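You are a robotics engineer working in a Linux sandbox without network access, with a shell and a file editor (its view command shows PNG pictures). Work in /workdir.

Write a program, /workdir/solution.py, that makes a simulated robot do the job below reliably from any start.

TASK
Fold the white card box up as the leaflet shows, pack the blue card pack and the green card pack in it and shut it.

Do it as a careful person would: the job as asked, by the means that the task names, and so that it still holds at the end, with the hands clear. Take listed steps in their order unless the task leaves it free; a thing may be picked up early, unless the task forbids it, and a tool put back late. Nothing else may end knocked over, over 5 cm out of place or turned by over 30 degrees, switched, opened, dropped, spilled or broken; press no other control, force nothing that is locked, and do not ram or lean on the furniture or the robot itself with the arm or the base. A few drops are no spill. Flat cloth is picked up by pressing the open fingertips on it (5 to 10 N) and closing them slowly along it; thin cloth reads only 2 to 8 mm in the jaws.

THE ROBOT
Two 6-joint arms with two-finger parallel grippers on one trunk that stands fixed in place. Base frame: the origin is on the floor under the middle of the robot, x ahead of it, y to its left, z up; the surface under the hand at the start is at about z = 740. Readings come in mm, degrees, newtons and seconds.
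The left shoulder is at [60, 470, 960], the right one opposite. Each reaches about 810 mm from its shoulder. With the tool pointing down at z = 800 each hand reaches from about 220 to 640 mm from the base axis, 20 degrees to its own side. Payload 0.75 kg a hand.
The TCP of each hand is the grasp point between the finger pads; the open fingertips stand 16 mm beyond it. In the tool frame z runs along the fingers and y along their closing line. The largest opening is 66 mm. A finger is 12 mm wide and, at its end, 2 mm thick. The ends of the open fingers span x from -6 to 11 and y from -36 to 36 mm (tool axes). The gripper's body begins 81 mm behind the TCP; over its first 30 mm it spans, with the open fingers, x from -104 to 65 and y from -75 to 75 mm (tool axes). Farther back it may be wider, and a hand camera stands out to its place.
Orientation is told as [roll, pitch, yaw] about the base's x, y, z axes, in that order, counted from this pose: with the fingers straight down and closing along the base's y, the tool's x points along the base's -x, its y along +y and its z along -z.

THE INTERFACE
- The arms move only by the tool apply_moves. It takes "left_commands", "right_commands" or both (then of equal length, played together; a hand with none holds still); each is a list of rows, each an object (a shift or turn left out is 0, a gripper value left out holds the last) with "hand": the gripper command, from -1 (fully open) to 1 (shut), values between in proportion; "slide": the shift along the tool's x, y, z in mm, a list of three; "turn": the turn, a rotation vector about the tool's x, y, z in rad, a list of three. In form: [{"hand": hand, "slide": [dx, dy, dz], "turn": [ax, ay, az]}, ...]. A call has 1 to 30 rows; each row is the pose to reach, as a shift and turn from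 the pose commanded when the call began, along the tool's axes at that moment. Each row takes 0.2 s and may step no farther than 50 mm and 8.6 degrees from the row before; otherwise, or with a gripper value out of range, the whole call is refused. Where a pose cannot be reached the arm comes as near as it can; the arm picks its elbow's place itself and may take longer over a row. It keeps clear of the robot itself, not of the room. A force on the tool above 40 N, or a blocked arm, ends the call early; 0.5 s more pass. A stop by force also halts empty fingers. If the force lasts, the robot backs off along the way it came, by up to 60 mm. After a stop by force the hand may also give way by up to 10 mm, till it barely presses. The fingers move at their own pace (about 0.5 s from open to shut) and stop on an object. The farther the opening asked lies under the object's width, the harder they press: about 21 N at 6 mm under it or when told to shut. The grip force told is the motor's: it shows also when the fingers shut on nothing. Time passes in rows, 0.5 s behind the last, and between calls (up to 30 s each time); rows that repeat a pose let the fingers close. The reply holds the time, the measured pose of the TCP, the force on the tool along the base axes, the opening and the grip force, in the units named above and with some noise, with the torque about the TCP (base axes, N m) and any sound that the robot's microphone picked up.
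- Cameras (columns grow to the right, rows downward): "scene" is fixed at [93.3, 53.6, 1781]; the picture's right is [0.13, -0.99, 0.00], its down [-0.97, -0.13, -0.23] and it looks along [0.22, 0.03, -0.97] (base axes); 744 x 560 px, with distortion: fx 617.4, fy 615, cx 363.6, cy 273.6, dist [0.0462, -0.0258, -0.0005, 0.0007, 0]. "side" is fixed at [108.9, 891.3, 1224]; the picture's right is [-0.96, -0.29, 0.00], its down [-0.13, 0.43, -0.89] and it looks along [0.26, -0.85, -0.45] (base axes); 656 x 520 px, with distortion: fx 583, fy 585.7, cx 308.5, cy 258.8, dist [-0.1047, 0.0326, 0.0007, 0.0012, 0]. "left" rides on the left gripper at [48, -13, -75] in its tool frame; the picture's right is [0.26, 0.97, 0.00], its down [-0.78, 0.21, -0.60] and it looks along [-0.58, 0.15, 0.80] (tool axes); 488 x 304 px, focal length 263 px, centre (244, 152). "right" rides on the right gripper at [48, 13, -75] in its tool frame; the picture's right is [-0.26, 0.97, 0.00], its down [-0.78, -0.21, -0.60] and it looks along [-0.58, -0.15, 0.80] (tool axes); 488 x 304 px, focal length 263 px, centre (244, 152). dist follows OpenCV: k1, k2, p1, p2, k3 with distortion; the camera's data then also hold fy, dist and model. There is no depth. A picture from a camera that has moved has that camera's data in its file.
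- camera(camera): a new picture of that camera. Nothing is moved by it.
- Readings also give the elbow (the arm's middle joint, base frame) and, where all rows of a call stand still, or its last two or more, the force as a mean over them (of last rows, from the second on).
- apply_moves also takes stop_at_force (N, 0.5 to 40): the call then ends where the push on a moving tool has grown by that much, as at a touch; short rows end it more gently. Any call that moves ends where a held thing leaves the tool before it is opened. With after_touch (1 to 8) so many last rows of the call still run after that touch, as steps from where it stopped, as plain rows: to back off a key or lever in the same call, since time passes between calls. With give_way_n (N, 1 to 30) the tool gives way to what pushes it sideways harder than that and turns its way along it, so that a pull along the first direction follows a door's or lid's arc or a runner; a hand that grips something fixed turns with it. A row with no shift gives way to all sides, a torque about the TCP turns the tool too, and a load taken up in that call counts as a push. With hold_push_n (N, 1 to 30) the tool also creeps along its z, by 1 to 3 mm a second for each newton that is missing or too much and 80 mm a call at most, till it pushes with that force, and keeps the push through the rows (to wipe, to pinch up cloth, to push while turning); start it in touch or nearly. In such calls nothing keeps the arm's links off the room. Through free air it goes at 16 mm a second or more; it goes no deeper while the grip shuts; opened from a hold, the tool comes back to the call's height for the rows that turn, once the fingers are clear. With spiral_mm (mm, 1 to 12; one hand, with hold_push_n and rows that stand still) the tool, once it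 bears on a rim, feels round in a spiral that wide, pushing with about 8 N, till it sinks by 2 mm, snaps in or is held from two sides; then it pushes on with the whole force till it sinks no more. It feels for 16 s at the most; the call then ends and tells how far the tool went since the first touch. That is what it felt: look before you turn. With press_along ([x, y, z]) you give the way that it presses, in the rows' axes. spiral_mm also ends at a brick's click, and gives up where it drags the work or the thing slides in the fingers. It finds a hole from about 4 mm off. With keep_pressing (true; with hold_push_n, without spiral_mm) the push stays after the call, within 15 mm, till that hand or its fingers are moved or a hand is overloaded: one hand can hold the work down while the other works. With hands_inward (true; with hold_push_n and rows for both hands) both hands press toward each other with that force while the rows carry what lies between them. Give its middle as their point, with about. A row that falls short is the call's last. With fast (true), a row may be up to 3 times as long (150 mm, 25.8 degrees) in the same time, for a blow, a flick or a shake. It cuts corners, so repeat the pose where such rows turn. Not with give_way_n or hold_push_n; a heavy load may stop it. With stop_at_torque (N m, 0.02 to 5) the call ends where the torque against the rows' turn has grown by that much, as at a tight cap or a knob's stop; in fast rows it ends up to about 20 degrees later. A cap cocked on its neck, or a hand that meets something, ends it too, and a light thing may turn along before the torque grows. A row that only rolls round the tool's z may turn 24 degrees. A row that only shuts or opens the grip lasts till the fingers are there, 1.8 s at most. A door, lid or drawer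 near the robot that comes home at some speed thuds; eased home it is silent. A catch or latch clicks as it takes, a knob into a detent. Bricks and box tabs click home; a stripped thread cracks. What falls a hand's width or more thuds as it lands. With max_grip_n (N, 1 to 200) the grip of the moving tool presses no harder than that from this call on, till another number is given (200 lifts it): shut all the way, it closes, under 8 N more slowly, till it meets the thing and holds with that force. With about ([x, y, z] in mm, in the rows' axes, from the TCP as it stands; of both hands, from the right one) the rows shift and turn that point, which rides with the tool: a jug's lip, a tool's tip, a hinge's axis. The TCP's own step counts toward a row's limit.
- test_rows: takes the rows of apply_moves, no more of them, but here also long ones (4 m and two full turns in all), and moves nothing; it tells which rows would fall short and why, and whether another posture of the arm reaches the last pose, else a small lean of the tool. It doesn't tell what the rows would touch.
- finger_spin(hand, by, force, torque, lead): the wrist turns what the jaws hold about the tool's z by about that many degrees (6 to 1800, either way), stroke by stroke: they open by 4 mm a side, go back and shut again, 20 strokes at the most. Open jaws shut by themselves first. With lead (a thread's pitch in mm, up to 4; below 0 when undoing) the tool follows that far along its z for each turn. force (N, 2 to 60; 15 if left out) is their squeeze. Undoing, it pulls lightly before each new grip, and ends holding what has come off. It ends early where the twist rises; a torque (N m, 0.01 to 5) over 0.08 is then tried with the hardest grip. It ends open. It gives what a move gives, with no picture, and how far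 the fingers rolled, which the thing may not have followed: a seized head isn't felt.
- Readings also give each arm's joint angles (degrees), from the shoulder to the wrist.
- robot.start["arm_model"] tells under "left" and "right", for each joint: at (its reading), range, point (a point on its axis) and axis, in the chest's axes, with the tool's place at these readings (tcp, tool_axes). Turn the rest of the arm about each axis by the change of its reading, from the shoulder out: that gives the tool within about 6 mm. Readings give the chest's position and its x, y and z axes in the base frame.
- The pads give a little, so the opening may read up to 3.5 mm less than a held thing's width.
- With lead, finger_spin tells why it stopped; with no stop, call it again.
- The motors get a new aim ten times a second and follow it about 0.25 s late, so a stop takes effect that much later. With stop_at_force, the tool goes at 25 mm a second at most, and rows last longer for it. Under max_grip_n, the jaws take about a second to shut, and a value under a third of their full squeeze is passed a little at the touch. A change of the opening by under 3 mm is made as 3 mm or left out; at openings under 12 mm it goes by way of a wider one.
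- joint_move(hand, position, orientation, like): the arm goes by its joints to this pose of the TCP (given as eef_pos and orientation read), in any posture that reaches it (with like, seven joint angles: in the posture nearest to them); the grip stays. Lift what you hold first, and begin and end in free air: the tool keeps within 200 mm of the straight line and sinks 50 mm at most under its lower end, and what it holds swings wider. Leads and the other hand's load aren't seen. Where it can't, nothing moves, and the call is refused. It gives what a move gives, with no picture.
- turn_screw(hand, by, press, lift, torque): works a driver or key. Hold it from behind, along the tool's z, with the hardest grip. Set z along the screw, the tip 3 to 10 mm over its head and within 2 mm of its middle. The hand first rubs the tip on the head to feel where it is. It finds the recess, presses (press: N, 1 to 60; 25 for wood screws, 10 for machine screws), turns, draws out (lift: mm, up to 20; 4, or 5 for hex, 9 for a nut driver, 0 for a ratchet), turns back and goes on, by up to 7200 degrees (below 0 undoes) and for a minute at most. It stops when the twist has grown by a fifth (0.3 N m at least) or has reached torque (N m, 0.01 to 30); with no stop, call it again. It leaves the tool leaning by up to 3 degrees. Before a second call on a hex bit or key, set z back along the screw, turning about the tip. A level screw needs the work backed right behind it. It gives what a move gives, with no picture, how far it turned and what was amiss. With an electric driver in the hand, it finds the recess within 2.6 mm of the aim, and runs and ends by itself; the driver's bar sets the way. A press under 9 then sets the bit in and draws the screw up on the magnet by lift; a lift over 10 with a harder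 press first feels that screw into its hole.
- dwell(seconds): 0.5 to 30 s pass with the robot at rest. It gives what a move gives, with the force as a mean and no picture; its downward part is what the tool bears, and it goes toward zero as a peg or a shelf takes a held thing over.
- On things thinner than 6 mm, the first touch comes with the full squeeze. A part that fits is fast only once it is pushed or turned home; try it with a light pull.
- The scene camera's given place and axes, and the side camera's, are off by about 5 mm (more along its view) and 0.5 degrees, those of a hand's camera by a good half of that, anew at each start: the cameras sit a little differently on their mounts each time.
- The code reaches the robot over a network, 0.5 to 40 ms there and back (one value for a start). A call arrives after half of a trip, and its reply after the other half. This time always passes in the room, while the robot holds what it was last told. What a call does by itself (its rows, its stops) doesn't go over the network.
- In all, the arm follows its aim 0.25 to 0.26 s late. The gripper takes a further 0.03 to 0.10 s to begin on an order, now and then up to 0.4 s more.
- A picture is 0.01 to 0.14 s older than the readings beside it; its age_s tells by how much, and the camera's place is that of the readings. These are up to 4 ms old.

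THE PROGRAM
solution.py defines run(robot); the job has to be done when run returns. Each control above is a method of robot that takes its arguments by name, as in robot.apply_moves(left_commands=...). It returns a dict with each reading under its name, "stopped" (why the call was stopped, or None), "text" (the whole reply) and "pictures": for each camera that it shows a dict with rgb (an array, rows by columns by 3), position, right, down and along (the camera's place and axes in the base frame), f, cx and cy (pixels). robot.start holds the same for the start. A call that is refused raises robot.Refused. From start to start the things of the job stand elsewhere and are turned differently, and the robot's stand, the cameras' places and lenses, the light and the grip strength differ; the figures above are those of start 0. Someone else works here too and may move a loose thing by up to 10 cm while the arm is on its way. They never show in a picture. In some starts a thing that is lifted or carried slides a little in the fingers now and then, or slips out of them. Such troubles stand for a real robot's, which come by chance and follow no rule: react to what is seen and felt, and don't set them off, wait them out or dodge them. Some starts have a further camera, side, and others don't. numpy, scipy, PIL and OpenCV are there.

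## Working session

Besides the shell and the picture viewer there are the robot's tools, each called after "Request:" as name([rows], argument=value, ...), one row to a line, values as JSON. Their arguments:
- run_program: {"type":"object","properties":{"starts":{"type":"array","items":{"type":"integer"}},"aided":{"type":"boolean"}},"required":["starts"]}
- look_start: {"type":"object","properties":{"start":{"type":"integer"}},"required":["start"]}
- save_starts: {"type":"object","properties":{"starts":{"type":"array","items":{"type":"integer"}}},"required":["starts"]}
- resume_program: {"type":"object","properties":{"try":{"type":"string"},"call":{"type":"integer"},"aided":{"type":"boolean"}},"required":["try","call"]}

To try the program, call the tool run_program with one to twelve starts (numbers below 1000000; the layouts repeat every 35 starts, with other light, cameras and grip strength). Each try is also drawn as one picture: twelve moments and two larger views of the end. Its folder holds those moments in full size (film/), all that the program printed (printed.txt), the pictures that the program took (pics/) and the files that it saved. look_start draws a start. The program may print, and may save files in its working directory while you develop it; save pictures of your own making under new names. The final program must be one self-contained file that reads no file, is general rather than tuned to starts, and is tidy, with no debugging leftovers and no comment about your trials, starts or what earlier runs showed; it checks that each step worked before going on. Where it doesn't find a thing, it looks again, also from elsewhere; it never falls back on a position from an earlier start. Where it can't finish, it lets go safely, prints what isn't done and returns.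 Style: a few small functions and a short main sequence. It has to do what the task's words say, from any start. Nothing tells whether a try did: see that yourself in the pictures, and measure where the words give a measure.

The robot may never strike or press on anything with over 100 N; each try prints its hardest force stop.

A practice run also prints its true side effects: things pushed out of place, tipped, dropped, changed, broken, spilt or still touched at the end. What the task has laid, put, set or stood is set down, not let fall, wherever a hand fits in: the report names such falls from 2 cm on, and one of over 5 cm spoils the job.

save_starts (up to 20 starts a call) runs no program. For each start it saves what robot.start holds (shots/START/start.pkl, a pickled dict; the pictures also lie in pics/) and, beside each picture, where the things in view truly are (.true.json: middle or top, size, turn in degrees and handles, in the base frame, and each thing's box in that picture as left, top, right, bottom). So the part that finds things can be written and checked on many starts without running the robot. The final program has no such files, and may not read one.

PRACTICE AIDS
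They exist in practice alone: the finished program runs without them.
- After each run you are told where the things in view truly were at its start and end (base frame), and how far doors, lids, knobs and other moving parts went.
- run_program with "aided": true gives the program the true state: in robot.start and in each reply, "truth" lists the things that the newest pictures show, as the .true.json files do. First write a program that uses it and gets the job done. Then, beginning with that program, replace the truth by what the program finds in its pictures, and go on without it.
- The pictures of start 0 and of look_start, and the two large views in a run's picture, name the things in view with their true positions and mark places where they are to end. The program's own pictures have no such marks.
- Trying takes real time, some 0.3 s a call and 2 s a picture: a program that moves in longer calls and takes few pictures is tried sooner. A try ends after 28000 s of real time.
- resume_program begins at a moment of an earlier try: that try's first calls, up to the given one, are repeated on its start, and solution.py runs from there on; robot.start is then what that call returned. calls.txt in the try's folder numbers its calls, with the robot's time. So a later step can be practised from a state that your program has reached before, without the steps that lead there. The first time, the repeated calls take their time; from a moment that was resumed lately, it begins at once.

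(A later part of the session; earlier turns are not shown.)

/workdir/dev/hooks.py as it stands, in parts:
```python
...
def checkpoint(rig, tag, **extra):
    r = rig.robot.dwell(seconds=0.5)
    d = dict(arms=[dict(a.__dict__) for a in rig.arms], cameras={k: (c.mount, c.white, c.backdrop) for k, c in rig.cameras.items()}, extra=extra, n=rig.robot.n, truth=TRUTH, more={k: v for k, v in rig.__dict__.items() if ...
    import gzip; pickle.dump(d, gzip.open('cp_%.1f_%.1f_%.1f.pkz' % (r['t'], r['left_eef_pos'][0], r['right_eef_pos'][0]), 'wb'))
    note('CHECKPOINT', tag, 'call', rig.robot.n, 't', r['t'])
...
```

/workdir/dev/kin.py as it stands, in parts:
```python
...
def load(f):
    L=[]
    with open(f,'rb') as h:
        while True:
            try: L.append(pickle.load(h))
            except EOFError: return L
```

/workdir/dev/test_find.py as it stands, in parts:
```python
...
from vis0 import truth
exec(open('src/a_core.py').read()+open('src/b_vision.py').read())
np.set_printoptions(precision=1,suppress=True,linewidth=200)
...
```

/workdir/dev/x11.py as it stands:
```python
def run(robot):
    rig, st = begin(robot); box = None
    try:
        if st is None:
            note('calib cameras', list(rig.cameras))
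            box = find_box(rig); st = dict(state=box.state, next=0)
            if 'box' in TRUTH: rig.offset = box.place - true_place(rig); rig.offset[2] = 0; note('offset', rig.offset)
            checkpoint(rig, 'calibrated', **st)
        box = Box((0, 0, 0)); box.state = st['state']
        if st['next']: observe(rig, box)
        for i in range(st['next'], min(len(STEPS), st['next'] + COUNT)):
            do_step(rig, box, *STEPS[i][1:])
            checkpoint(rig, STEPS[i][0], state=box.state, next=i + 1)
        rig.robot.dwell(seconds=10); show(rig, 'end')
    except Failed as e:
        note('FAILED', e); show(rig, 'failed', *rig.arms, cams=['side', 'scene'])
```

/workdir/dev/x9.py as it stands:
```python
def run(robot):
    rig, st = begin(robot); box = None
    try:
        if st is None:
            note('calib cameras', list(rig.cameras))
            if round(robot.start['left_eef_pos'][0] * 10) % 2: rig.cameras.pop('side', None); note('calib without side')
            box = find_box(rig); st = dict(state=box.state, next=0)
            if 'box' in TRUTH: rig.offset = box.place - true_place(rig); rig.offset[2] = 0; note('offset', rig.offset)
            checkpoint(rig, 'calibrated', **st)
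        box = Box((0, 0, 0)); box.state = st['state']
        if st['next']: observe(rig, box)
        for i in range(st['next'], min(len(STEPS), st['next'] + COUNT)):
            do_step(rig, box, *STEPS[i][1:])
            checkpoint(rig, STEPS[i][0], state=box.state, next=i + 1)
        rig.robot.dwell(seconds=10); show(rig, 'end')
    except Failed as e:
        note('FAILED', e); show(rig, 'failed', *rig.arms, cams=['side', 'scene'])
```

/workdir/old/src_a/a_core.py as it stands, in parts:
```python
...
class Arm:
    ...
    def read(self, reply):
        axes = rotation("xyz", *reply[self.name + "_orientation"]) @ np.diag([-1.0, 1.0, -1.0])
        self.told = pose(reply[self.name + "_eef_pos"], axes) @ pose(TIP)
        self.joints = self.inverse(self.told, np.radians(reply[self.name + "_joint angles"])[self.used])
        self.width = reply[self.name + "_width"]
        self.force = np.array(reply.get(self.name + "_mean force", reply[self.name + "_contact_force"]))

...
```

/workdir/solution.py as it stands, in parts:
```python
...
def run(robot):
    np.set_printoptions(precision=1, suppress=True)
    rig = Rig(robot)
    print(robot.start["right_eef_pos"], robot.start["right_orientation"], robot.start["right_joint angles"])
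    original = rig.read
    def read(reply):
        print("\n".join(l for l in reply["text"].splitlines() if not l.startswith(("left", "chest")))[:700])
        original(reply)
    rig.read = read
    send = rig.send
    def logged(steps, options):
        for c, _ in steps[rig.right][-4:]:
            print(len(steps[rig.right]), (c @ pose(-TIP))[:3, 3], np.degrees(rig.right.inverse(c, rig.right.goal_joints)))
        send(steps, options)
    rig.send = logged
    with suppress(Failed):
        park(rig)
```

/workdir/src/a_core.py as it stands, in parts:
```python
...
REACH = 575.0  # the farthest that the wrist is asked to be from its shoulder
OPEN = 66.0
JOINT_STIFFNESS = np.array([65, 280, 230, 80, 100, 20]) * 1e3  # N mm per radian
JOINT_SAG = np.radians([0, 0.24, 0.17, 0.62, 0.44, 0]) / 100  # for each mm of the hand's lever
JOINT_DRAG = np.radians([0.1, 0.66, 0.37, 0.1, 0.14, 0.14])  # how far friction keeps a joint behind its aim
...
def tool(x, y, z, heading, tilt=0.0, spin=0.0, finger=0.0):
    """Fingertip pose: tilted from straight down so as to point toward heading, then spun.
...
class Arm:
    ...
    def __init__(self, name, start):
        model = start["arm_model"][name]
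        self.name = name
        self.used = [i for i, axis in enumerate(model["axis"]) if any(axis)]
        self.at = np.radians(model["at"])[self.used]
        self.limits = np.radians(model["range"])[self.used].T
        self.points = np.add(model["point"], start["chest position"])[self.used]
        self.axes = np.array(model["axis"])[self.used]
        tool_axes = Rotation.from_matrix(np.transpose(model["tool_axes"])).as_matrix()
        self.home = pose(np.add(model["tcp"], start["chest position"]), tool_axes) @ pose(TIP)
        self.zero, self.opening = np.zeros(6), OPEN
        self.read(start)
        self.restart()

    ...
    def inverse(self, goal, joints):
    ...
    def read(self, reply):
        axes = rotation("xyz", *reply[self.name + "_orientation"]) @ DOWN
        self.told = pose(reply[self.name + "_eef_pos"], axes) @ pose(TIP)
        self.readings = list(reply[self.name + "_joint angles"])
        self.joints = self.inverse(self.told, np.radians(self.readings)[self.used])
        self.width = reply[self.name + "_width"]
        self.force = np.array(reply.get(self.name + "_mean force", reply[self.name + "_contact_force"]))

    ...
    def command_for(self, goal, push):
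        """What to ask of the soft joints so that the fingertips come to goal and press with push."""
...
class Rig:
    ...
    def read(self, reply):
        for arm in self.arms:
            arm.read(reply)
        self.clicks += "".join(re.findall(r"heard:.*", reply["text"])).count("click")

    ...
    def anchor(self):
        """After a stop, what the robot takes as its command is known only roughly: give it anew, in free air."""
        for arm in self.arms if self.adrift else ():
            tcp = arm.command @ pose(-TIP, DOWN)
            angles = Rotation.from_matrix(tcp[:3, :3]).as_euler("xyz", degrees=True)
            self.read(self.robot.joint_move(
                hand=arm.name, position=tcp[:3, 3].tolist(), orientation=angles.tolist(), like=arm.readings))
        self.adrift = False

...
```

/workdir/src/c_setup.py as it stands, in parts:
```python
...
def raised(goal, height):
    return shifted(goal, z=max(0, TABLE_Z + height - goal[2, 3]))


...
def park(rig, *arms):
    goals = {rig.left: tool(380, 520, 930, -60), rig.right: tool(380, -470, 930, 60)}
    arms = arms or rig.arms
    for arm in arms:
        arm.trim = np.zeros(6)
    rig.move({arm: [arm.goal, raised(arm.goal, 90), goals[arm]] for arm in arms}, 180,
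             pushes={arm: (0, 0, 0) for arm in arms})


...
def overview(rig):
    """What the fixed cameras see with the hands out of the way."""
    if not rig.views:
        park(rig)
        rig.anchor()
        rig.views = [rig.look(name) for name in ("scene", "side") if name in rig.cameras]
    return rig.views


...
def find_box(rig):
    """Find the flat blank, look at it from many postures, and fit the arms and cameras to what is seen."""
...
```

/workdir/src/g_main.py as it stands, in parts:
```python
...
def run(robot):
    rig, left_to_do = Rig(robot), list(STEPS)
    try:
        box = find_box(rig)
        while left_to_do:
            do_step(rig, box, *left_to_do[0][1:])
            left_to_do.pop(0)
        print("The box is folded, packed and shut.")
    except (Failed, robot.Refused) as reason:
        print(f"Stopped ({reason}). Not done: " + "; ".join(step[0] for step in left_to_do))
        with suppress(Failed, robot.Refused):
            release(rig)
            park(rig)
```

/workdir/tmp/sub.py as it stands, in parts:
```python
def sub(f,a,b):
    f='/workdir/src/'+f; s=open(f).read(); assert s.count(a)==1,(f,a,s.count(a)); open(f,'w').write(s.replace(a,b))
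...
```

```bash
cd /workdir && cp -r src old/v10b && python3 - <<'E'
import pickle,glob,numpy as np
np.set_printoptions(precision=0,suppress=True,linewidth=200)
R=[]
for f in glob.glob('shots/*/start.pkl'):
    s=pickle.load(open(f,'rb'))
    R.append([int(f.split('/')[1]),*s['left_eef_pos'],s['left_joint angles'][3],*s['right_eef_pos'],s['right_joint angles'][3]])
R=np.array(R); print(len(R)); print(R.min(0)); print(R.max(0)); print(R[np.argsort(np.minimum(R[:,4],R[:,8]))[:6]]); print(R[np.argsort(R[:,2]-R[:,6])[:3]])
print(s['arm_model']['right']['range'])
exec(open('tmp/sub.py').read())
sub('a_core.py','''OPEN = 66.0
''','''OPEN = 66.0
ELBOW_UP = [0, 0, 0, 115, 0, 65, 0]  # joint angles of the posture that the arms work in
''')
sub('a_core.py','''        self.zero, self.opening = np.zeros(6), OPEN
''','''        self.parked = tool(380, 520, 930, -60) if name == "left" else tool(380, -470, 930, 60)
        self.zero, self.opening = np.zeros(6), OPEN
''')
sub('a_core.py','''        """After a stop, what the robot takes as its command is known only roughly: give it anew, in free air."""
        for arm in self.arms if self.adrift else ():
''','''        """Park by the joints, to make the posture and the robot's command certain at the outset and after a stop."""
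        for arm in self.arms if self.adrift else ():
            arm.goal_joints = arm.inverse(arm.parked, np.radians(ELBOW_UP)[arm.used])
            arm.command = arm.command_for(arm.parked, np.zeros(3))
''')
sub('a_core.py','like=arm.readings','like=ELBOW_UP')
sub('a_core.py','''        self.readings = list(reply[self.name + "_joint angles"])
        self.joints = self.inverse(self.told, np.radians(self.readings)[self.used])
''','''        self.joints = self.inverse(self.told, np.radians(reply[self.name + "_joint angles"])[self.used])
''')
sub('c_setup.py','''    goals = {rig.left: tool(380, 520, 930, -60), rig.right: tool(380, -470, 930, 60)}
''','')
sub('c_setup.py','raised(arm.goal, 90), goals[arm]]','raised(arm.goal, 90), arm.parked]')
sub('g_main.py','''        box = find_box(rig)
''','''        rig.anchor()
        box = find_box(rig)
''')
E
grep -n 'readings' src/*.py dev/hooks.py; sed -i 's/            box = find_box(rig); st/            rig.anchor(); box = find_box(rig); st/' dev/x9.py dev/x11.py; dev/final.sh; diff old/final_v10.py solution.py
```

```text
35
[   0.  288.  140.  967.   79.  271. -125.  943.   15.]
[  34.  476.  444. 1076.  113.  353.   13. 1070.   78.]
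[[  11.  288.  399. 1076.  109.  288.   13. 1039.   15.]
 [   4.  400.  417.  967.  108.  353.   -8.  978.   36.]
 [  23.  368.  341.  986.  107.  287.  -24. 1070.   36.]
 [  29.  333.  253. 1046.   94.  352.  -22.  994.   40.]
 [  31.  377.  444. 1014.  106.  287.  -23. 1053.   42.]
 [   6.  400.  340. 1042.   91.  286.  -30. 1056.   46.]]
[[  27.  324.  140.  998.   84.  340.  -93.  992.   70.]
 [  22.  319.  153. 1046.   79.  341.  -84.  968.   71.]
 [  26.  373.  185. 1003.   83.  282.  -55.  944.   77.]]
[[-175.0, 175.0], [-104.0, 70.0], [0.0, 0.0], [2.0, 178.0], [-175.0, 175.0], [-105.0, 126.0], [-175.0, 175.0]]
 1407  8596 65843 solution.py
python3.13: No module named pyflakes
17a18
> ELBOW_UP = [0, 0, 0, 115, 0, 65, 0]  # joint angles of the posture that the arms work in
83a85
>         self.parked = tool(380, 520, 930, -60) if name == "left" else tool(380, -470, 930, 60)
114,115c116
<         self.readings = list(reply[self.name + "_joint angles"])
<         self.joints = self.inverse(self.told, np.radians(self.readings)[self.used])
---
>         self.joints = self.inverse(self.told, np.radians(reply[self.name + "_joint angles"])[self.used])
236c237
<         """After a stop, what the robot takes as its command is known only roughly: give it anew, in free air."""
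---
>         """Park by the joints, to make the posture and the robot's command certain at the outset and after a stop."""
237a239,240
>             arm.goal_joints = arm.inverse(arm.parked, np.radians(ELBOW_UP)[arm.used])
>             arm.command = arm.command_for(arm.parked, np.zeros(3))
241c244
<                 hand=arm.name, position=tcp[:3, 3].tolist(), orientation=angles.tolist(), like=arm.readings))
---
>                 hand=arm.name, position=tcp[:3, 3].tolist(), orientation=angles.tolist(), like=ELBOW_UP))
723d725
<     goals = {rig.left: tool(380, 520, 930, -60), rig.right: tool(380, -470, 930, 60)}
727c729
<     rig.move({arm: [arm.goal, raised(arm.goal, 90), goals[arm]] for arm in arms}, 180,
---
>     rig.move({arm: [arm.goal, raised(arm.goal, 90), arm.parked] for arm in arms}, 180,
1394a1397
>         rig.anchor()
```

Request:
save_starts(starts=[466,501,536,571,606,483,518,553,588,623,459,494,478,513,484,519,486,521,461,496])

```text
shots/466: start.pkl, pics/000_scene.true.json, pics/000_right.true.json, pics/000_left.true.json, pics/000_side.true.json
shots/501: start.pkl, pics/000_scene.true.json, pics/000_right.true.json, pics/000_left.true.json, pics/000_side.true.json
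shots/536: start.pkl, pics/000_scene.true.json, pics/000_right.true.json, pics/000_left.true.json, pics/000_side.true.json
shots/571: start.pkl, pics/000_scene.true.json, pics/000_right.true.json, pics/000_left.true.json, pics/000_side.true.json
shots/606: start.pkl, pics/000_scene.true.json, pics/000_right.true.json, pics/000_left.true.json, pics/000_side.true.json
shots/483: start.pkl, pics/000_scene.true.json, pics/000_right.true.json, pics/000_left.true.json, pics/000_side.true.json
shots/518: start.pkl, pics/000_scene.true.json, pics/000_right.true.json, pics/000_left.true.json, pics/000_side.true.json
shots/553: start.pkl, pics/000_scene.true.json, pics/000_right.true.json, pics/000_left.true.json, pics/000_side.true.json
shots/588: start.pkl, pics/000_scene.true.json, pics/000_right.true.json, pics/000_left.true.json, pics/000_side.true.json
shots/623: start.pkl, pics/000_scene.true.json, pics/000_right.true.json, pics/000_left.true.json, pics/000_side.true.json
shots/459: start.pkl, pics/000_scene.true.json, pics/000_right.true.json, pics/000_left.true.json, pics/000_side.true.json
shots/494: start.pkl, pics/000_scene.true.json, pics/000_right.true.json, pics/000_left.true.json, pics/000_side.true.json
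shots/478: start.pkl, pics/000_scene.true.json, pics/000_right.true.json, pics/000_left.true.json, pics/000_side.true.json
shots/513: start.pkl, pics/000_scene.true.json, pics/000_right.true.json, pics/000_left.true.json, pics/000_side.true.json
shots/484: start.pkl, pics/000_scene.true.json, pics/000_right.true.json, pics/000_left.true.json, pics/000_side.true.json
shots/519: start.pkl, pics/000_scene.true.json, pics/000_right.true.json, pics/000_left.true.json, pics/000_side.true.json
shots/486: start.pkl, pics/000_scene.true.json, pics/000_right.true.json, pics/000_left.true.json, pics/000_side.true.json
shots/521: start.pkl, pics/000_scene.true.json, pics/000_right.true.json, pics/000_left.true.json, pics/000_side.true.json
shots/461: start.pkl, pics/000_scene.true.json, pics/000_right.true.json, pics/000_left.true.json, pics/000_side.true.json
shots/496: start.pkl, pics/000_scene.true.json, pics/000_right.true.json, pics/000_left.true.json, pics/000_side.true.json
```

```bash
cd /workdir && python3 - <<'E'
import pickle,glob,numpy as np
np.set_printoptions(precision=0,suppress=True,linewidth=200)
for n in [28,466, 501, 536, 571, 606, 483, 518, 553, 588, 623, 459, 494, 478, 513, 484, 519, 486, 521, 461, 496]:
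    s=pickle.load(open(f'shots/{n}/start.pkl','rb'))
    print(n,n%35,np.r_[s['left_eef_pos'],s['left_joint angles'][3],s['right_eef_pos'],s['right_joint angles'][3]],'side' in s['pictures'])
E
```

```text
28 28 [ 366.  306.  995.  103.  288.  -20. 1035.   47.] True
466 11 [ 361.  388.  980.  113.  289.    7. 1037.   27.] True
501 11 [ 340.  374. 1029.  108.  352.    5.  967.   30.] True
536 11 [274. 382. 969. 129. 288.  11. 997.  41.] True
571 11 [ 338.  402. 1076.  101.  286.   27.  943.   45.] True
606 11 [ 289.  398. 1043.  115.  352.    6.  975.   25.] True
483 28 [ 335.  249. 1054.   92.  288.  -25. 1048.   45.] True
518 28 [443. 337. 968.  93. 287.  -8. 944.  61.] True
553 28 [346. 352. 990. 112. 287. -23. 944.  66.] True
588 28 [ 409.  314.  967.   99.  288.  -25. 1072.   35.] True
623 28 [ 396.  359. 1056.   91.  284.  -48. 1071.   49.] True
459 4 [482. 356. 972.  84. 346. -66. 965.  66.] True
494 4 [ 346.  293. 1047.   97.  286.  -36. 1045.   52.] True
478 23 [ 336.  248. 1036.   95.  289.    2. 1054.   23.] True
513 23 [ 428.  336. 1053.   83.  287.  -18. 1050.   41.] True
484 29 [ 398.  362.  988.  103.  283.  -52. 1041.   59.] True
519 29 [ 413.  344.  998.   96.  349.  -44. 1026.   43.] True
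486 31 [ 407.  403. 1042.   94.  400. -590.  932.  108.] True
521 31 [ 316.  383. 1032.  112.  400. -590.  932.  108.] True
461 6 [ 403.  310. 1049.   87.  346.  -60.  975.   62.] True
496 6 [ 443.  404. 1053.   84.  351.  -20.  990.   40.] True
```

Request:
run_program(starts=[448,466,606,478,588,486,496,700,712,719,727,734])

```text
start 448: the program ran to its end; ended at 1043 s after 400 calls; force stops 0; side effects: none; picture: runs/087_start448/film.png
truly, at the start (base frame, mm): white card box middle [335.0, 94.0, 741.0], turned -27.0 degrees; blue card pack middle [290.0, -232.0, 748.0], turned -81.0 degrees; white card box inside top [335.0, 96.0, 743.0], turned -27.0 degrees; green card pack middle [303.0, 487.0, 748.0], turned -45.0 degrees; white card box left lid wing middle [336.0, 324.0, 741.0], turned to 0.0 degrees (shut 90.0, open 0.0); white card box lid middle [427.0, 273.0, 741.0], turned to -0.0 degrees (shut 90.0, open 0.0); white card box left back ear middle [278.0, 236.0, 741.0], turned to 0.0 degrees (shut 90.0, open 0.0); white card box lid flap middle [470.0, 356.0, 741.0], turned to 0.0 degrees (shut 90.0, open 0.0); white card box back wall middle [382.0, 186.0, 741.0], turned to -0.0 degrees (shut 90.0, open 0.0); white card box front wall middle [287.0, 3.0, 741.0], turned to -0.0 degrees (shut 90.0, open 0.0); white card box wall top middle [272.0, -26.0, 741.0], turned to -0.0 degrees (shut 90.0, open 0.0); white card box left side middle [232.0, 147.0, 741.0], turned to -0.0 degrees (shut 90.0, open 0.0); white card box right lid wing middle [521.0, 229.0, 741.0], turned to 0.0 degrees (shut 90.0, open 0.0); white card box inner wall middle [258.0, -55.0, 741.0], turned to -0.0 degrees (shut 90.0, open 0.0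); white card box right front ear middle [391.0, -48.0, 741.0], turned to -0.0 degrees (shut 90.0, open 0.0); white card box left front ear middle [186.0, 58.0, 741.0], turned to -0.0 degrees (shut 90.0, open 0.0)
truly, at the end (base frame, mm): white card box middle [355.0, -13.0, 741.0], turned 0.0 degrees; blue card pack middle [395.0, -7.0, 751.0], turned -91.0 degrees; white card box inside top [355.0, -12.0, 743.0], turned 0.0 degrees; green card pack middle [325.0, -5.0, 751.0], turned -90.0 degrees; corner carton middle [660.0, -405.0, 762.0], turned -94.0 degrees; wax tin middle [660.0, -300.0, 767.0], turned -79.0 degrees; chalk tub middle [740.0, 580.0, 777.0], turned -96.0 degrees; white card box wall top middle [354.0, -84.0, 799.0], turned to 94.0 degrees (shut 90.0, open 0.0); paste tub middle [760.0, -400.0, 777.0], turned -82.0 degrees; white card box front wall middle [354.0, -88.0, 771.0], turned to 89.5 degrees (shut 90.0, open 0.0); white card box inner wall middle [354.0, -81.0, 770.0], turned to 85.3 degrees (shut 90.0, open 0.0); white card box left front ear middle [297.0, -84.0, 771.0], turned to 89.6 degrees (shut 90.0, open 0.0); staple carton middle [660.0, -190.0, 762.0], turned -103.0 degrees
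truly, parts that move: white card box left lid wing turns from 90 (shut) to 0 (open) degrees: 0 at the start, 0 to 149.3 on the way, 88.9 at the end; white card box lid turns from 90 (shut) to 0 (open) degrees: -0 at the start, -2.2 to 91.7 on the way, 91.7 at the end; white card box left back ear turns from 90 (shut) to 0 (open) degrees: 0 at the start, -7.3 to 172 on the way, 94.1 at the end; white card box lid flap turns from 90 (shut) to 0 (open) degrees: 0 at the start, 0 to 118.6 on the way, 87.6 at the end; white card box back wall turns from 90 (shut) to 0 (open) degrees: -0 at the start, -1.5 to 90.5 on the way, 88.5 at the end; white card box front wall turns from 90 (shut) to 0 (open) degrees: -0 at the start, -0 to 90.7 on the way, 89.5 at the end; white card box wall top turns from 90 (shut) to 0 (open) degrees: -0 at the start, -0.1 to 96.4 on the way, 94 at the end; white card box left side turns from 90 (shut) to 0 (open) degrees: -0 at the start, -0 to 138.3 on the way, 89.7 at the end
The box is folded, packed and shut.

start 466: the program ran to its end; ended at 1038 s after 400 calls; force stops 0; side effects: none; picture: runs/087_start466/film.png
truly, at the start (base frame, mm): white card box middle [443.0, 197.0, 741.0], turned 7.0 degrees; blue card pack middle [300.0, -221.0, 748.0], turned -178.0 degrees; white card box inside top [443.0, 198.0, 743.0], turned 7.0 degrees; green card pack middle [363.0, 566.0, 748.0], turned 0.0 degrees; white card box left lid wing middle [315.0, 387.0, 741.0], turned to 0.0 degrees (shut 90.0, open 0.0); white card box lid middle [418.0, 396.0, 741.0], turned to -0.0 degrees (shut 90.0, open 0.0); white card box lid flap middle [406.0, 489.0, 741.0], turned to 0.0 degrees (shut 90.0, open 0.0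); white card box back wall middle [430.0, 299.0, 741.0], turned to -0.0 degrees (shut 90.0, open 0.0); white card box left back ear middle [316.0, 281.0, 741.0], turned to 0.0 degrees (shut 90.0, open 0.0); white card box right lid wing middle [521.0, 413.0, 741.0], turned to 0.0 degrees (shut 90.0, open 0.0); white card box right back ear middle [545.0, 310.0, 741.0], turned to 0.0 degrees (shut 90.0, open 0.0); white card box left front ear middle [341.0, 83.0, 741.0], turned to -0.0 degrees (shut 90.0, open 0.0); white card box left side middle [329.0, 182.0, 741.0], turned to -0.0 degrees (shut 90.0, open 0.0); white card box inner wall middle [464.0, 30.0, 741.0], turned to -0.0 degrees (shut 90.0, open 0.0); white card box wall top middle [460.0, 62.0, 741.0], turned to -0.0 degrees (shut 90.0, open 0.0); white card box front wall middle [456.0, 94.0, 741.0], turned to -0.0 degrees (shut 90.0, open 0.0)
truly, at the end (base frame, mm): white card box middle [360.0, -12.0, 741.0], turned 0.0 degrees; blue card pack middle [400.0, -10.0, 751.0], turned -90.0 degrees; white card box inside top [360.0, -10.0, 743.0], turned 0.0 degrees; green card pack middle [329.0, -2.0, 751.0], turned -90.0 degrees; corner carton middle [710.0, -355.0, 762.0], turned -94.0 degrees; white card box wall top middle [360.0, -83.0, 799.0], turned to 94.0 degrees (shut 90.0, open 0.0); white card box front wall middle [360.0, -86.0, 771.0], turned to 89.5 degrees (shut 90.0, open 0.0); white card box inner wall middle [360.0, -79.0, 770.0], turned to 85.3 degrees (shut 90.0, open 0.0); white card box lid flap middle [360.0, -74.0, 773.0], turned to 87.1 degrees (shut 90.0, open 0.0); wax tin middle [710.0, -250.0, 767.0], turned -79.0 degrees
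truly, parts that move: white card box left lid wing turns from 90 (shut) to 0 (open) degrees: 0 at the start, 0 to 151.3 on the way, 90.1 at the end; white card box lid turns from 90 (shut) to 0 (open) degrees: -0 at the start, -2.2 to 91.8 on the way, 91.8 at the end; white card box lid flap turns from 90 (shut) to 0 (open) degrees: 0 at the start, 0 to 118.2 on the way, 87.1 at the end; white card box back wall turns from 90 (shut) to 0 (open) degrees: -0 at the start, -1.4 to 90.5 on the way, 88.3 at the end; white card box left back ear turns from 90 (shut) to 0 (open) degrees: 0 at the start, -5.7 to 172 on the way, 93.4 at the end; white card box right lid wing turns from 90 (shut) to 0 (open) degrees: 0 at the start, 0 to 151.8 on the way, 90.5 at the end; white card box right back ear turns from 90 (shut) to 0 (open) degrees: 0 at the start, -6.6 to 172 on the way, 92.6 at the end; white card box left front ear turns from 90 (shut) to 0 (open) degrees: -0 at the start, -5.8 to 172 on the way, 89.6 at the end
The box is folded, packed and shut.

start 606: the program ran to its end; ended at 1082 s after 413 calls; force stops 0; side effects: none; picture: runs/087_start606/film.png
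truly, at the start (base frame, mm): white card box middle [443.0, 197.0, 741.0], turned 7.0 degrees; blue card pack middle [300.0, -221.0, 748.0], turned -178.0 degrees; white card box inside top [443.0, 198.0, 743.0], turned 7.0 degrees; green card pack middle [363.0, 566.0, 748.0], turned 0.0 degrees; white card box left front ear middle [341.0, 83.0, 741.0], turned to -0.0 degrees (shut 90.0, open 0.0); white card box inner wall middle [464.0, 30.0, 741.0], turned to -0.0 degrees (shut 90.0, open 0.0); white card box wall top middle [460.0, 62.0, 741.0], turned to -0.0 degrees (shut 90.0, open 0.0); white card box front wall middle [456.0, 94.0, 741.0], turned to -0.0 degrees (shut 90.0, open 0.0); white card box left side middle [329.0, 182.0, 741.0], turned to -0.0 degrees (shut 90.0, open 0.0); white card box left lid wing middle [315.0, 387.0, 741.0], turned to 0.0 degrees (shut 90.0, open 0.0); white card box left back ear middle [316.0, 281.0, 741.0], turned to 0.0 degrees (shut 90.0, open 0.0); white card box lid middle [418.0, 396.0, 741.0], turned to -0.0 degrees (shut 90.0, open 0.0); white card box lid flap middle [406.0, 489.0, 741.0], turned to 0.0 degrees (shut 90.0, open 0.0); white card box right front ear middle [570.0, 112.0, 741.0], turned to -0.0 degrees (shut 90.0, open 0.0); white card box back wall middle [430.0, 299.0, 741.0], turned to -0.0 degrees (shut 90.0, open 0.0); white card box right side middle [558.0, 211.0, 741.0], turned to -0.0 degrees (shut 90.0, open 0.0)
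truly, at the end (base frame, mm): white card box middle [356.0, -11.0, 741.0], turned 1.0 degrees; blue card pack middle [396.0, -5.0, 751.0], turned -89.0 degrees; white card box inside top [356.0, -10.0, 743.0], turned 1.0 degrees; green card pack middle [325.0, -5.0, 751.0], turned -90.0 degrees; corner carton middle [710.0, -355.0, 762.0], turned -94.0 degrees; white card box wall top middle [356.0, -82.0, 799.0], turned to 93.4 degrees (shut 90.0, open 0.0); white card box front wall middle [356.0, -86.0, 771.0], turned to 89.5 degrees (shut 90.0, open 0.0); white card box inner wall middle [356.0, -79.0, 770.0], turned to 85.8 degrees (shut 90.0, open 0.0); wax tin middle [710.0, -250.0, 767.0], turned -79.0 degrees; white card box lid flap middle [356.0, -74.0, 774.0], turned to 87.5 degrees (shut 90.0, open 0.0); white card box left front ear middle [299.0, -83.0, 771.0], turned to 89.6 degrees (shut 90.0, open 0.0)
truly, parts that move: white card box left front ear turns from 90 (shut) to 0 (open) degrees: -0 at the start, -10.4 to 172 on the way, 89.6 at the end; white card box inner wall turns from 90 (shut) to 0 (open) degrees: -0 at the start, -0 to 111.4 on the way, 85.8 at the end; white card box wall top turns from 90 (shut) to 0 (open) degrees: -0 at the start, -0.1 to 94.6 on the way, 93.4 at the end; white card box front wall turns from 90 (shut) to 0 (open) degrees: -0 at the start, -0 to 90.6 on the way, 89.5 at the end; white card box left side turns from 90 (shut) to 0 (open) degrees: -0 at the start, -0 to 139.8 on the way, 89.6 at the end; white card box left lid wing turns from 90 (shut) to 0 (open) degrees: 0 at the start, 0 to 150.1 on the way, 89.3 at the end; white card box left back ear turns from 90 (shut) to 0 (open) degrees: 0 at the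 start, -10.4 to 172 on the way, 94 at the end; white card box lid turns from 90 (shut) to 0 (open) degrees: -0 at the start, -2.2 to 91.4 on the way, 91.4 at the end
The box is folded, packed and shut.

start 478: the program ran to its end; ended at 1105 s after 434 calls; force stops 0; side effects: none; picture: runs/087_start478/film.png
truly, at the start (base frame, mm): white card box middle [374.0, 110.0, 741.0], turned -11.0 degrees; blue card pack middle [364.0, -218.0, 748.0], turned -146.0 degrees; white card box inside top [374.0, 112.0, 743.0], turned -11.0 degrees; green card pack middle [335.0, 471.0, 748.0], turned 149.0 degrees; white card box left back ear middle [281.0, 231.0, 741.0], turned to 0.0 degrees (shut 90.0, open 0.0); white card box back wall middle [395.0, 211.0, 741.0], turned to -0.0 degrees (shut 90.0, open 0.0); white card box left lid wing middle [313.0, 331.0, 741.0], turned to 0.0 degrees (shut 90.0, open 0.0); white card box lid middle [414.0, 307.0, 741.0], turned to -0.0 degrees (shut 90.0, open 0.0); white card box left front ear middle [241.0, 35.0, 741.0], turned to -0.0 degrees (shut 90.0, open 0.0); white card box wall top middle [347.0, -23.0, 741.0], turned to -0.0 degrees (shut 90.0, open 0.0); white card box front wall middle [354.0, 9.0, 741.0], turned to -0.0 degrees (shut 90.0, open 0.0); white card box inner wall middle [341.0, -54.0, 741.0], turned to -0.0 degrees (shut 90.0, open 0.0); white card box left side middle [261.0, 133.0, 741.0], turned to -0.0 degrees (shut 90.0, open 0.0); white card box lid flap middle [432.0, 399.0, 741.0], turned to 0.0 degrees (shut 90.0, open 0.0); white card box right back ear middle [507.0, 185.0, 741.0], turned to 0.0 degrees (shut 90.0, open 0.0); white card box right lid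 wing middle [516.0, 290.0, 741.0], turned to 0.0 degrees (shut 90.0, open 0.0)
truly, at the end (base frame, mm): white card box middle [353.0, -15.0, 741.0], turned 0.0 degrees; blue card pack middle [391.0, -10.0, 751.0], turned -89.0 degrees; white card box inside top [353.0, -14.0, 743.0], turned 0.0 degrees; green card pack middle [322.0, -7.0, 751.0], turned 91.0 degrees; corner carton middle [710.0, -405.0, 762.0], turned -94.0 degrees; wax tin middle [710.0, -300.0, 767.0], turned -79.0 degrees; white card box wall top middle [353.0, -86.0, 799.0], turned to 93.8 degrees (shut 90.0, open 0.0); white card box front wall middle [353.0, -90.0, 771.0], turned to 89.5 degrees (shut 90.0, open 0.0); white card box inner wall middle [353.0, -83.0, 770.0], turned to 85.5 degrees (shut 90.0, open 0.0); white card box lid flap middle [353.0, -78.0, 777.0], turned to 88.3 degrees (shut 90.0, open 0.0); chalk tub middle [790.0, 580.0, 777.0], turned -96.0 degrees
truly, parts that move: white card box left back ear turns from 90 (shut) to 0 (open) degrees: 0 at the start, -6.4 to 172 on the way, 94.3 at the end; white card box back wall turns from 90 (shut) to 0 (open) degrees: -0 at the start, -1.3 to 90.5 on the way, 89.2 at the end; white card box left lid wing turns from 90 (shut) to 0 (open) degrees: 0 at the start, 0 to 149.2 on the way, 88.8 at the end; white card box lid turns from 90 (shut) to 0 (open) degrees: -0 at the start, -2.2 to 90.7 on the way, 90.7 at the end; white card box left front ear turns from 90 (shut) to 0 (open) degrees: -0 at the start, -6.4 to 172 on the way, 89.6 at the end; white card box wall top turns from 90 (shut) to 0 (open) degrees: -0 at the start, -0.1 to 96.9 on the way, 93.8 at the end; white card box front wall turns from 90 (shut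) to 0 (open) degrees: -0 at the start, -0 to 90.8 on the way, 89.5 at the end; white card box inner wall turns from 90 (shut) to 0 (open) degrees: -0 at the start, -0.1 to 110.7 on the way, 85.5 at the end
The box is folded, packed and shut.

start 588: the program ran to its end; ended at 1055 s after 410 calls; force stops 0; side effects: none; picture: runs/087_start588/film.png
truly, at the start (base frame, mm): white card box middle [335.0, 94.0, 741.0], turned -27.0 degrees; blue card pack middle [290.0, -232.0, 748.0], turned -81.0 degrees; white card box inside top [335.0, 96.0, 743.0], turned -27.0 degrees; green card pack middle [303.0, 487.0, 748.0], turned -45.0 degrees; white card box lid middle [427.0, 273.0, 741.0], turned to -0.0 degrees (shut 90.0, open 0.0); white card box left lid wing middle [336.0, 324.0, 741.0], turned to 0.0 degrees (shut 90.0, open 0.0); white card box lid flap middle [470.0, 356.0, 741.0], turned to 0.0 degrees (shut 90.0, open 0.0); white card box back wall middle [382.0, 186.0, 741.0], turned to -0.0 degrees (shut 90.0, open 0.0); white card box right lid wing middle [521.0, 229.0, 741.0], turned to 0.0 degrees (shut 90.0, open 0.0); white card box left back ear middle [278.0, 236.0, 741.0], turned to 0.0 degrees (shut 90.0, open 0.0); white card box right back ear middle [483.0, 130.0, 741.0], turned to 0.0 degrees (shut 90.0, open 0.0); white card box left side middle [232.0, 147.0, 741.0], turned to -0.0 degrees (shut 90.0, open 0.0); white card box wall top middle [272.0, -26.0, 741.0], turned to -0.0 degrees (shut 90.0, open 0.0); white card box front wall middle [287.0, 3.0, 741.0], turned to -0.0 degrees (shut 90.0, open 0.0); white card box inner wall middle [258.0, -55.0, 741.0], turned to -0.0 degrees (shut 90.0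, open 0.0); white card box right front ear middle [391.0, -48.0, 741.0], turned to -0.0 degrees (shut 90.0, open 0.0)
truly, at the end (base frame, mm): white card box middle [356.0, -8.0, 741.0], turned 2.0 degrees; blue card pack middle [397.0, -8.0, 751.0], turned -90.0 degrees; white card box inside top [356.0, -7.0, 743.0], turned 2.0 degrees; green card pack middle [325.0, 0.0, 751.0], turned -88.0 degrees; corner carton middle [660.0, -405.0, 762.0], turned -94.0 degrees; wax tin middle [660.0, -300.0, 767.0], turned -79.0 degrees; chalk tub middle [740.0, 580.0, 777.0], turned -96.0 degrees; white card box wall top middle [358.0, -79.0, 799.0], turned to 93.9 degrees (shut 90.0, open 0.0); paste tub middle [760.0, -400.0, 777.0], turned -82.0 degrees; white card box front wall middle [358.0, -83.0, 771.0], turned to 89.5 degrees (shut 90.0, open 0.0); white card box inner wall middle [358.0, -75.0, 770.0], turned to 85.4 degrees (shut 90.0, open 0.0); staple carton middle [660.0, -190.0, 762.0], turned -103.0 degrees; white card box left front ear middle [301.0, -81.0, 771.0], turned to 89.6 degrees (shut 90.0, open 0.0); white card box lid flap middle [358.0, -71.0, 774.0], turned to 87.4 degrees (shut 90.0, open 0.0)
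truly, parts that move: white card box lid turns from 90 (shut) to 0 (open) degrees: -0 at the start, -2.2 to 92 on the way, 92 at the end; white card box left lid wing turns from 90 (shut) to 0 (open) degrees: 0 at the start, 0 to 150.8 on the way, 89.7 at the end; white card box lid flap turns from 90 (shut) to 0 (open) degrees: 0 at the start, 0 to 117.3 on the way, 87.4 at the end; white card box back wall turns from 90 (shut) to 0 (open) degrees: -0 at the start, -1.4 to 90.5 on the way, 88.8 at the end; white card box right lid wing turns from 90 (shut) to 0 (open) degrees: 0 at the start, 0 to 149.3 on the way, 88.8 at the end; white card box left back ear turns from 90 (shut) to 0 (open) degrees: 0 at the start, -9.1 to 172 on the way, 94.1 at the end; white card box right back ear turns from 90 (shut) to 0 (open) degrees: 0 at the start, -4.9 to 172 on the way, 92.3 at the end; white card box left side turns from 90 (shut) to 0 (open) degrees: -0 at the start, -0 to 139.2 on the way, 89.7 at the end
The box is folded, packed and shut.

start 486: the program ran to its end; ended at 1045 s after 401 calls; force stops 0; side effects: none; picture: runs/087_start486/film.png
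truly, at the start (base frame, mm): white card box middle [386.0, 207.0, 741.0], turned -28.0 degrees; blue card pack middle [504.0, -190.0, 748.0], turned -83.0 degrees; white card box inside top [387.0, 208.0, 743.0], turned -28.0 degrees; green card pack middle [313.0, 468.0, 748.0], turned -105.0 degrees; white card box left lid wing middle [390.0, 436.0, 741.0], turned to 0.0 degrees (shut 90.0, open 0.0); white card box lid middle [480.0, 385.0, 741.0], turned to -0.0 degrees (shut 90.0, open 0.0); white card box left back ear middle [331.0, 349.0, 741.0], turned to 0.0 degrees (shut 90.0, open 0.0); white card box back wall middle [434.0, 298.0, 741.0], turned to -0.0 degrees (shut 90.0, open 0.0); white card box lid flap middle [523.0, 468.0, 741.0], turned to 0.0 degrees (shut 90.0, open 0.0); white card box right lid wing middle [573.0, 340.0, 741.0], turned to 0.0 degrees (shut 90.0, open 0.0); white card box left side middle [284.0, 261.0, 741.0], turned to -0.0 degrees (shut 90.0, open 0.0); white card box right back ear middle [535.0, 242.0, 741.0], turned to 0.0 degrees (shut 90.0, open 0.0); white card box right side middle [488.0, 153.0, 741.0], turned to -0.0 degrees (shut 90.0, open 0.0); white card box left front ear middle [237.0, 172.0, 741.0], turned to -0.0 degrees (shut 90.0, open 0.0); white card box front wall middle [338.0, 115.0, 741.0], turned to -0.0 degrees (shut 90.0, open 0.0); white card box wall top middle [323.0, 87.0, 741.0], turned to -0.0 degrees (shut 90.0, open 0.0)
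truly, at the end (base frame, mm): white card box middle [350.0, -17.0, 741.0], turned 0.0 degrees; blue card pack middle [390.0, -13.0, 751.0], turned -90.0 degrees; white card box inside top [350.0, -16.0, 743.0], turned 0.0 degrees; green card pack middle [318.0, -9.0, 751.0], turned -89.0 degrees; white card box wall top middle [350.0, -88.0, 799.0], turned to 94.6 degrees (shut 90.0, open 0.0); white card box front wall middle [350.0, -92.0, 771.0], turned to 89.5 degrees (shut 90.0, open 0.0); white card box inner wall middle [350.0, -85.0, 770.0], turned to 84.7 degrees (shut 90.0, open 0.0); white card box left front ear middle [293.0, -88.0, 771.0], turned to 89.6 degrees (shut 90.0, open 0.0); corner carton middle [760.0, -355.0, 762.0], turned -94.0 degrees
truly, parts that move: white card box left lid wing turns from 90 (shut) to 0 (open) degrees: 0 at the start, 0 to 149.4 on the way, 88.9 at the end; white card box lid turns from 90 (shut) to 0 (open) degrees: -0 at the start, -2.2 to 92.2 on the way, 92.2 at the end; white card box left back ear turns from 90 (shut) to 0 (open) degrees: 0 at the start, -6.8 to 172 on the way, 91.3 at the end; white card box back wall turns from 90 (shut) to 0 (open) degrees: -0 at the start, -0.2 to 90.5 on the way, 88 at the end; white card box lid flap turns from 90 (shut) to 0 (open) degrees: 0 at the start, 0 to 113.7 on the way, 87 at the end; white card box right lid wing turns from 90 (shut) to 0 (open) degrees: 0 at the start, 0 to 155.7 on the way, 92.8 at the end; white card box left side turns from 90 (shut) to 0 (open) degrees: -0 at the start, -0 to 138.1 on the way, 89.7 at the end; white card box right back ear turns from 90 (shut) to 0 (open) degrees: 0 at the start, -7.5 to 172 on the way, 91.4 at the end
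The box is folded, packed and shut.

start 496: the program ran to its end; ended at 1047 s after 400 calls; force stops 0; side effects: none; picture: runs/087_start496/film.png
truly, at the start (base frame, mm): white card box middle [336.0, 133.0, 741.0], turned -12.0 degrees; blue card pack middle [360.0, -253.0, 748.0], turned 1.0 degrees; white card box inside top [336.0, 134.0, 743.0], turned -12.0 degrees; green card pack middle [512.0, 471.0, 748.0], turned -119.0 degrees; white card box wall top middle [308.0, 0.0, 741.0], turned to -0.0 degrees (shut 90.0, open 0.0); white card box inner wall middle [301.0, -31.0, 741.0], turned to -0.0 degrees (shut 90.0, open 0.0); white card box front wall middle [315.0, 31.0, 741.0], turned to -0.0 degrees (shut 90.0, open 0.0); white card box right front ear middle [428.0, 11.0, 741.0], turned to -0.0 degrees (shut 90.0, open 0.0); white card box right side middle [449.0, 109.0, 741.0], turned to -0.0 degrees (shut 90.0, open 0.0); white card box left front ear middle [202.0, 58.0, 741.0], turned to -0.0 degrees (shut 90.0, open 0.0); white card box lid flap middle [396.0, 421.0, 741.0], turned to 0.0 degrees (shut 90.0, open 0.0); white card box right lid wing middle [479.0, 312.0, 741.0], turned to 0.0 degrees (shut 90.0, open 0.0); white card box lid middle [377.0, 330.0, 741.0], turned to -0.0 degrees (shut 90.0, open 0.0); white card box left side middle [222.0, 156.0, 741.0], turned to -0.0 degrees (shut 90.0, open 0.0); leaflet middle [635.0, 74.0, 873.0], turned -86.0 degrees; white card box back wall middle [357.0, 234.0, 741.0], turned to -0.0 degrees (shut 90.0, open 0.0)
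truly, at the end (base frame, mm): white card box middle [352.0, -8.0, 741.0], turned 0.0 degrees; blue card pack middle [392.0, -4.0, 751.0], turned 91.0 degrees; white card box inside top [352.0, -6.0, 743.0], turned 0.0 degrees; green card pack middle [321.0, 1.0, 751.0], turned -89.0 degrees; corner carton middle [660.0, -455.0, 762.0], turned -94.0 degrees; wax tin middle [660.0, -350.0, 767.0], turned -79.0 degrees; chalk tub middle [740.0, 530.0, 777.0], turned -96.0 degrees; staple carton middle [660.0, -240.0, 762.0], turned -103.0 degrees; paste tub middle [760.0, -450.0, 777.0], turned -82.0 degrees; white card box wall top middle [353.0, -79.0, 799.0], turned to 93.4 degrees (shut 90.0, open 0.0); white card box front wall middle [353.0, -82.0, 771.0], turned to 89.5 degrees (shut 90.0, open 0.0); white card box inner wall middle [353.0, -75.0, 770.0], turned to 85.9 degrees (shut 90.0, open 0.0); white card box lid flap middle [353.0, -71.0, 774.0], turned to 87.3 degrees (shut 90.0, open 0.0); white card box left front ear middle [295.0, -79.0, 771.0], turned to 89.6 degrees (shut 90.0, open 0.0); eyelet carton middle [760.0, -340.0, 762.0], turned -88.0 degrees
truly, parts that move: white card box wall top turns from 90 (shut) to 0 (open) degrees: -0 at the start, -0.1 to 94.8 on the way, 93.4 at the end; white card box inner wall turns from 90 (shut) to 0 (open) degrees: -0 at the start, -0.1 to 111.8 on the way, 85.9 at the end; white card box front wall turns from 90 (shut) to 0 (open) degrees: -0 at the start, -0 to 90.6 on the way, 89.5 at the end; white card box right front ear turns from 90 (shut) to 0 (open) degrees: -0 at the start, -7.9 to 171.2 on the way, 89.6 at the end; white card box right side turns from 90 (shut) to 0 (open) degrees: -0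 at the start, -0 to 138.6 on the way, 89.6 at the end; white card box left front ear turns from 90 (shut) to 0 (open) degrees: -0 at the start, -7.6 to 172 on the way, 89.6 at the end; white card box lid flap turns from 90 (shut) to 0 (open) degrees: 0 at the start, 0 to 115.9 on the way, 87.3 at the end; white card box right lid wing turns from 90 (shut) to 0 (open) degrees: 0 at the start, 0 to 150.1 on the way, 89.3 at the end
The box is folded, packed and shut.

start 700: the program ran to its end; ended at 1020 s after 395 calls; force stops 0; side effects: none; picture: runs/087_start700/film.png
truly, at the start (base frame, mm): white card box middle [316.0, 9.0, 741.0], turned -10.0 degrees; blue card pack middle [341.0, -277.0, 748.0], turned 79.0 degrees; white card box inside top [316.0, 11.0, 743.0], turned -10.0 degrees; green card pack middle [415.0, 431.0, 748.0], turned -54.0 degrees; white card box wall top middle [293.0, -125.0, 741.0], turned to -0.0 degrees (shut 90.0, open 0.0); white card box front wall middle [298.0, -93.0, 741.0], turned to -0.0 degrees (shut 90.0, open 0.0); white card box inner wall middle [288.0, -156.0, 741.0], turned to -0.0 degrees (shut 90.0, open 0.0); leaflet middle [614.0, 183.0, 873.0], turned -92.0 degrees; white card box right front ear middle [413.0, -109.0, 741.0], turned to -0.0 degrees (shut 90.0, open 0.0); white card box right lid wing middle [452.0, 194.0, 741.0], turned to 0.0 degrees (shut 90.0, open 0.0); white card box lid flap middle [365.0, 300.0, 741.0], turned to 0.0 degrees (shut 90.0, open 0.0); white card box lid middle [349.0, 208.0, 741.0], turned to -0.0 degrees (shut 90.0, open 0.0); white card box right side middle [430.0, -10.0, 741.0], turned to -0.0 degrees (shut 90.0, open 0.0); white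 card box left front ear middle [185.0, -70.0, 741.0], turned to -0.0 degrees (shut 90.0, open 0.0); white card box right back ear middle [446.0, 89.0, 741.0], turned to 0.0 degrees (shut 90.0, open 0.0); white card box back wall middle [333.0, 111.0, 741.0], turned to -0.0 degrees (shut 90.0, open 0.0)
truly, at the end (base frame, mm): white card box middle [350.0, -7.0, 741.0], turned 1.0 degrees; blue card pack middle [389.0, 0.0, 751.0], turned 91.0 degrees; white card box inside top [350.0, -5.0, 743.0], turned 1.0 degrees; green card pack middle [318.0, 3.0, 751.0], turned -90.0 degrees; corner carton middle [660.0, -455.0, 762.0], turned -94.0 degrees; wax tin middle [660.0, -350.0, 767.0], turned -79.0 degrees; staple carton middle [660.0, -240.0, 762.0], turned -103.0 degrees; chalk tub middle [740.0, 530.0, 777.0], turned -96.0 degrees; white card box wall top middle [351.0, -78.0, 799.0], turned to 94.0 degrees (shut 90.0, open 0.0); white card box front wall middle [351.0, -81.0, 771.0], turned to 89.5 degrees (shut 90.0, open 0.0); paste tub middle [760.0, -450.0, 777.0], turned -82.0 degrees; white card box inner wall middle [351.0, -74.0, 770.0], turned to 85.3 degrees (shut 90.0, open 0.0); white card box lid flap middle [351.0, -70.0, 775.0], turned to 87.7 degrees (shut 90.0, open 0.0); leaflet middle [614.0, 183.0, 873.0], turned -92.0 degrees; eyelet carton middle [760.0, -340.0, 762.0], turned -88.0 degrees
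truly, parts that move: white card box wall top turns from 90 (shut) to 0 (open) degrees: -0 at the start, -0.1 to 96.4 on the way, 94 at the end; white card box front wall turns from 90 (shut) to 0 (open) degrees: -0 at the start, -0 to 90.6 on the way, 89.5 at the end; white card box inner wall turns from 90 (shut) to 0 (open) degrees: -0 at the start, -0.1 to 110.5 on the way, 85.3 at the end; white card box right front ear turns from 90 (shut) to 0 (open) degrees: -0 at the start, -8.5 to 169.8 on the way, 89.6 at the end; white card box right lid wing turns from 90 (shut) to 0 (open) degrees: 0 at the start, 0 to 149.3 on the way, 88.8 at the end; white card box lid flap turns from 90 (shut) to 0 (open) degrees: 0 at the start, 0 to 117.7 on the way, 87.7 at the end; white card box lid turns from 90 (shut) to 0 (open) degrees: -0 at the start, -2.2 to 91.3 on the way, 91.3 at the end; white card box right side turns from 90 (shut) to 0 (open) degrees: -0 at the start, -0 to 138.9 on the way, 89.7 at the end
The box is folded, packed and shut.

start 712: the program ran to its end; ended at 1060 s after 407 calls; force stops 0; side effects: none; picture: runs/087_start712/film.png
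truly, at the start (base frame, mm): white card box middle [338.0, 7.0, 741.0], turned 16.0 degrees; blue card pack middle [333.0, -359.0, 748.0], turned -56.0 degrees; white card box inside top [338.0, 9.0, 743.0], turned 16.0 degrees; green card pack middle [340.0, 435.0, 748.0], turned -60.0 degrees; white card box back wall middle [309.0, 106.0, 741.0], turned to -0.0 degrees (shut 90.0, open 0.0); white card box lid middle [281.0, 200.0, 741.0], turned to -0.0 degrees (shut 90.0, open 0.0); white card box right back ear middle [421.0, 136.0, 741.0], turned to 0.0 degrees (shut 90.0, open 0.0); white card box right lid wing middle [380.0, 233.0, 741.0], turned to 0.0 degrees (shut 90.0, open 0.0); white card box left back ear middle [199.0, 71.0, 741.0], turned to 0.0 degrees (shut 90.0, open 0.0); white card box left lid wing middle [181.0, 174.0, 741.0], turned to 0.0 degrees (shut 90.0, open 0.0); white card box right side middle [449.0, 40.0, 741.0], turned to -0.0 degrees (shut 90.0, open 0.0); white card box lid flap middle [255.0, 290.0, 741.0], turned to 0.0 degrees (shut 90.0, open 0.0); white card box left front ear middle [256.0, -122.0, 741.0], turned to -0.0 degrees (shut 90.0, open 0.0); white card box left side middle [227.0, -26.0, 741.0], turned to -0.0 degrees (shut 90.0, open 0.0); white card box front wall middle [367.0, -92.0, 741.0], turned to -0.0 degrees (shut 90.0, open 0.0); white card box wall top middle [376.0, -123.0, 741.0], turned to -0.0 degrees (shut 90.0, open 0.0)
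truly, at the end (base frame, mm): white card box middle [364.0, -17.0, 741.0], turned 1.0 degrees; blue card pack middle [399.0, -14.0, 751.0], turned 91.0 degrees; white card box inside top [364.0, -16.0, 743.0], turned 1.0 degrees; green card pack middle [332.0, -7.0, 751.0], turned -89.0 degrees; corner carton middle [710.0, -455.0, 762.0], turned -94.0 degrees; wax tin middle [710.0, -350.0, 767.0], turned -79.0 degrees; white card box wall top middle [365.0, -88.0, 799.0], turned to 94.6 degrees (shut 90.0, open 0.0); white card box front wall middle [365.0, -92.0, 771.0], turned to 89.5 degrees (shut 90.0, open 0.0); white card box inner wall middle [365.0, -85.0, 770.0], turned to 84.7 degrees (shut 90.0, open 0.0); white card box lid flap middle [365.0, -80.0, 774.0], turned to 87.4 degrees (shut 90.0, open 0.0); chalk tub middle [790.0, 530.0, 777.0], turned -96.0 degrees; staple carton middle [710.0, -240.0, 762.0], turned -103.0 degrees; leaflet middle [676.0, 200.0, 873.0], turned -74.0 degrees
truly, parts that move: white card box back wall turns from 90 (shut) to 0 (open) degrees: -0 at the start, -0.4 to 90.5 on the way, 88.2 at the end; white card box lid turns from 90 (shut) to 0 (open) degrees: -0 at the start, -2.2 to 91.8 on the way, 91.8 at the end; white card box right back ear turns from 90 (shut) to 0 (open) degrees: 0 at the start, -5.2 to 172 on the way, 92.4 at the end; white card box right lid wing turns from 90 (shut) to 0 (open) degrees: 0 at the start, 0 to 152.6 on the way, 90.8 at the end; white card box left back ear turns from 90 (shut) to 0 (open) degrees: 0 at the start, -8.9 to 172 on the way, 93 at the end; white card box left lid wing turns from 90 (shut) to 0 (open) degrees: 0 at the start, 0 to 150.6 on the way, 89.6 at the end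; white card box right side turns from 90 (shut) to 0 (open) degrees: -0 at the start, -0 to 137.3 on the way, 89.7 at the end; white card box lid flap turns from 90 (shut) to 0 (open) degrees: 0 at the start, 0 to 119.2 on the way, 87.4 at the end
The box is folded, packed and shut.

start 719: the program ran to its end; ended at 1047 s after 404 calls; force stops 0; side effects: none; picture: runs/087_start719/film.png
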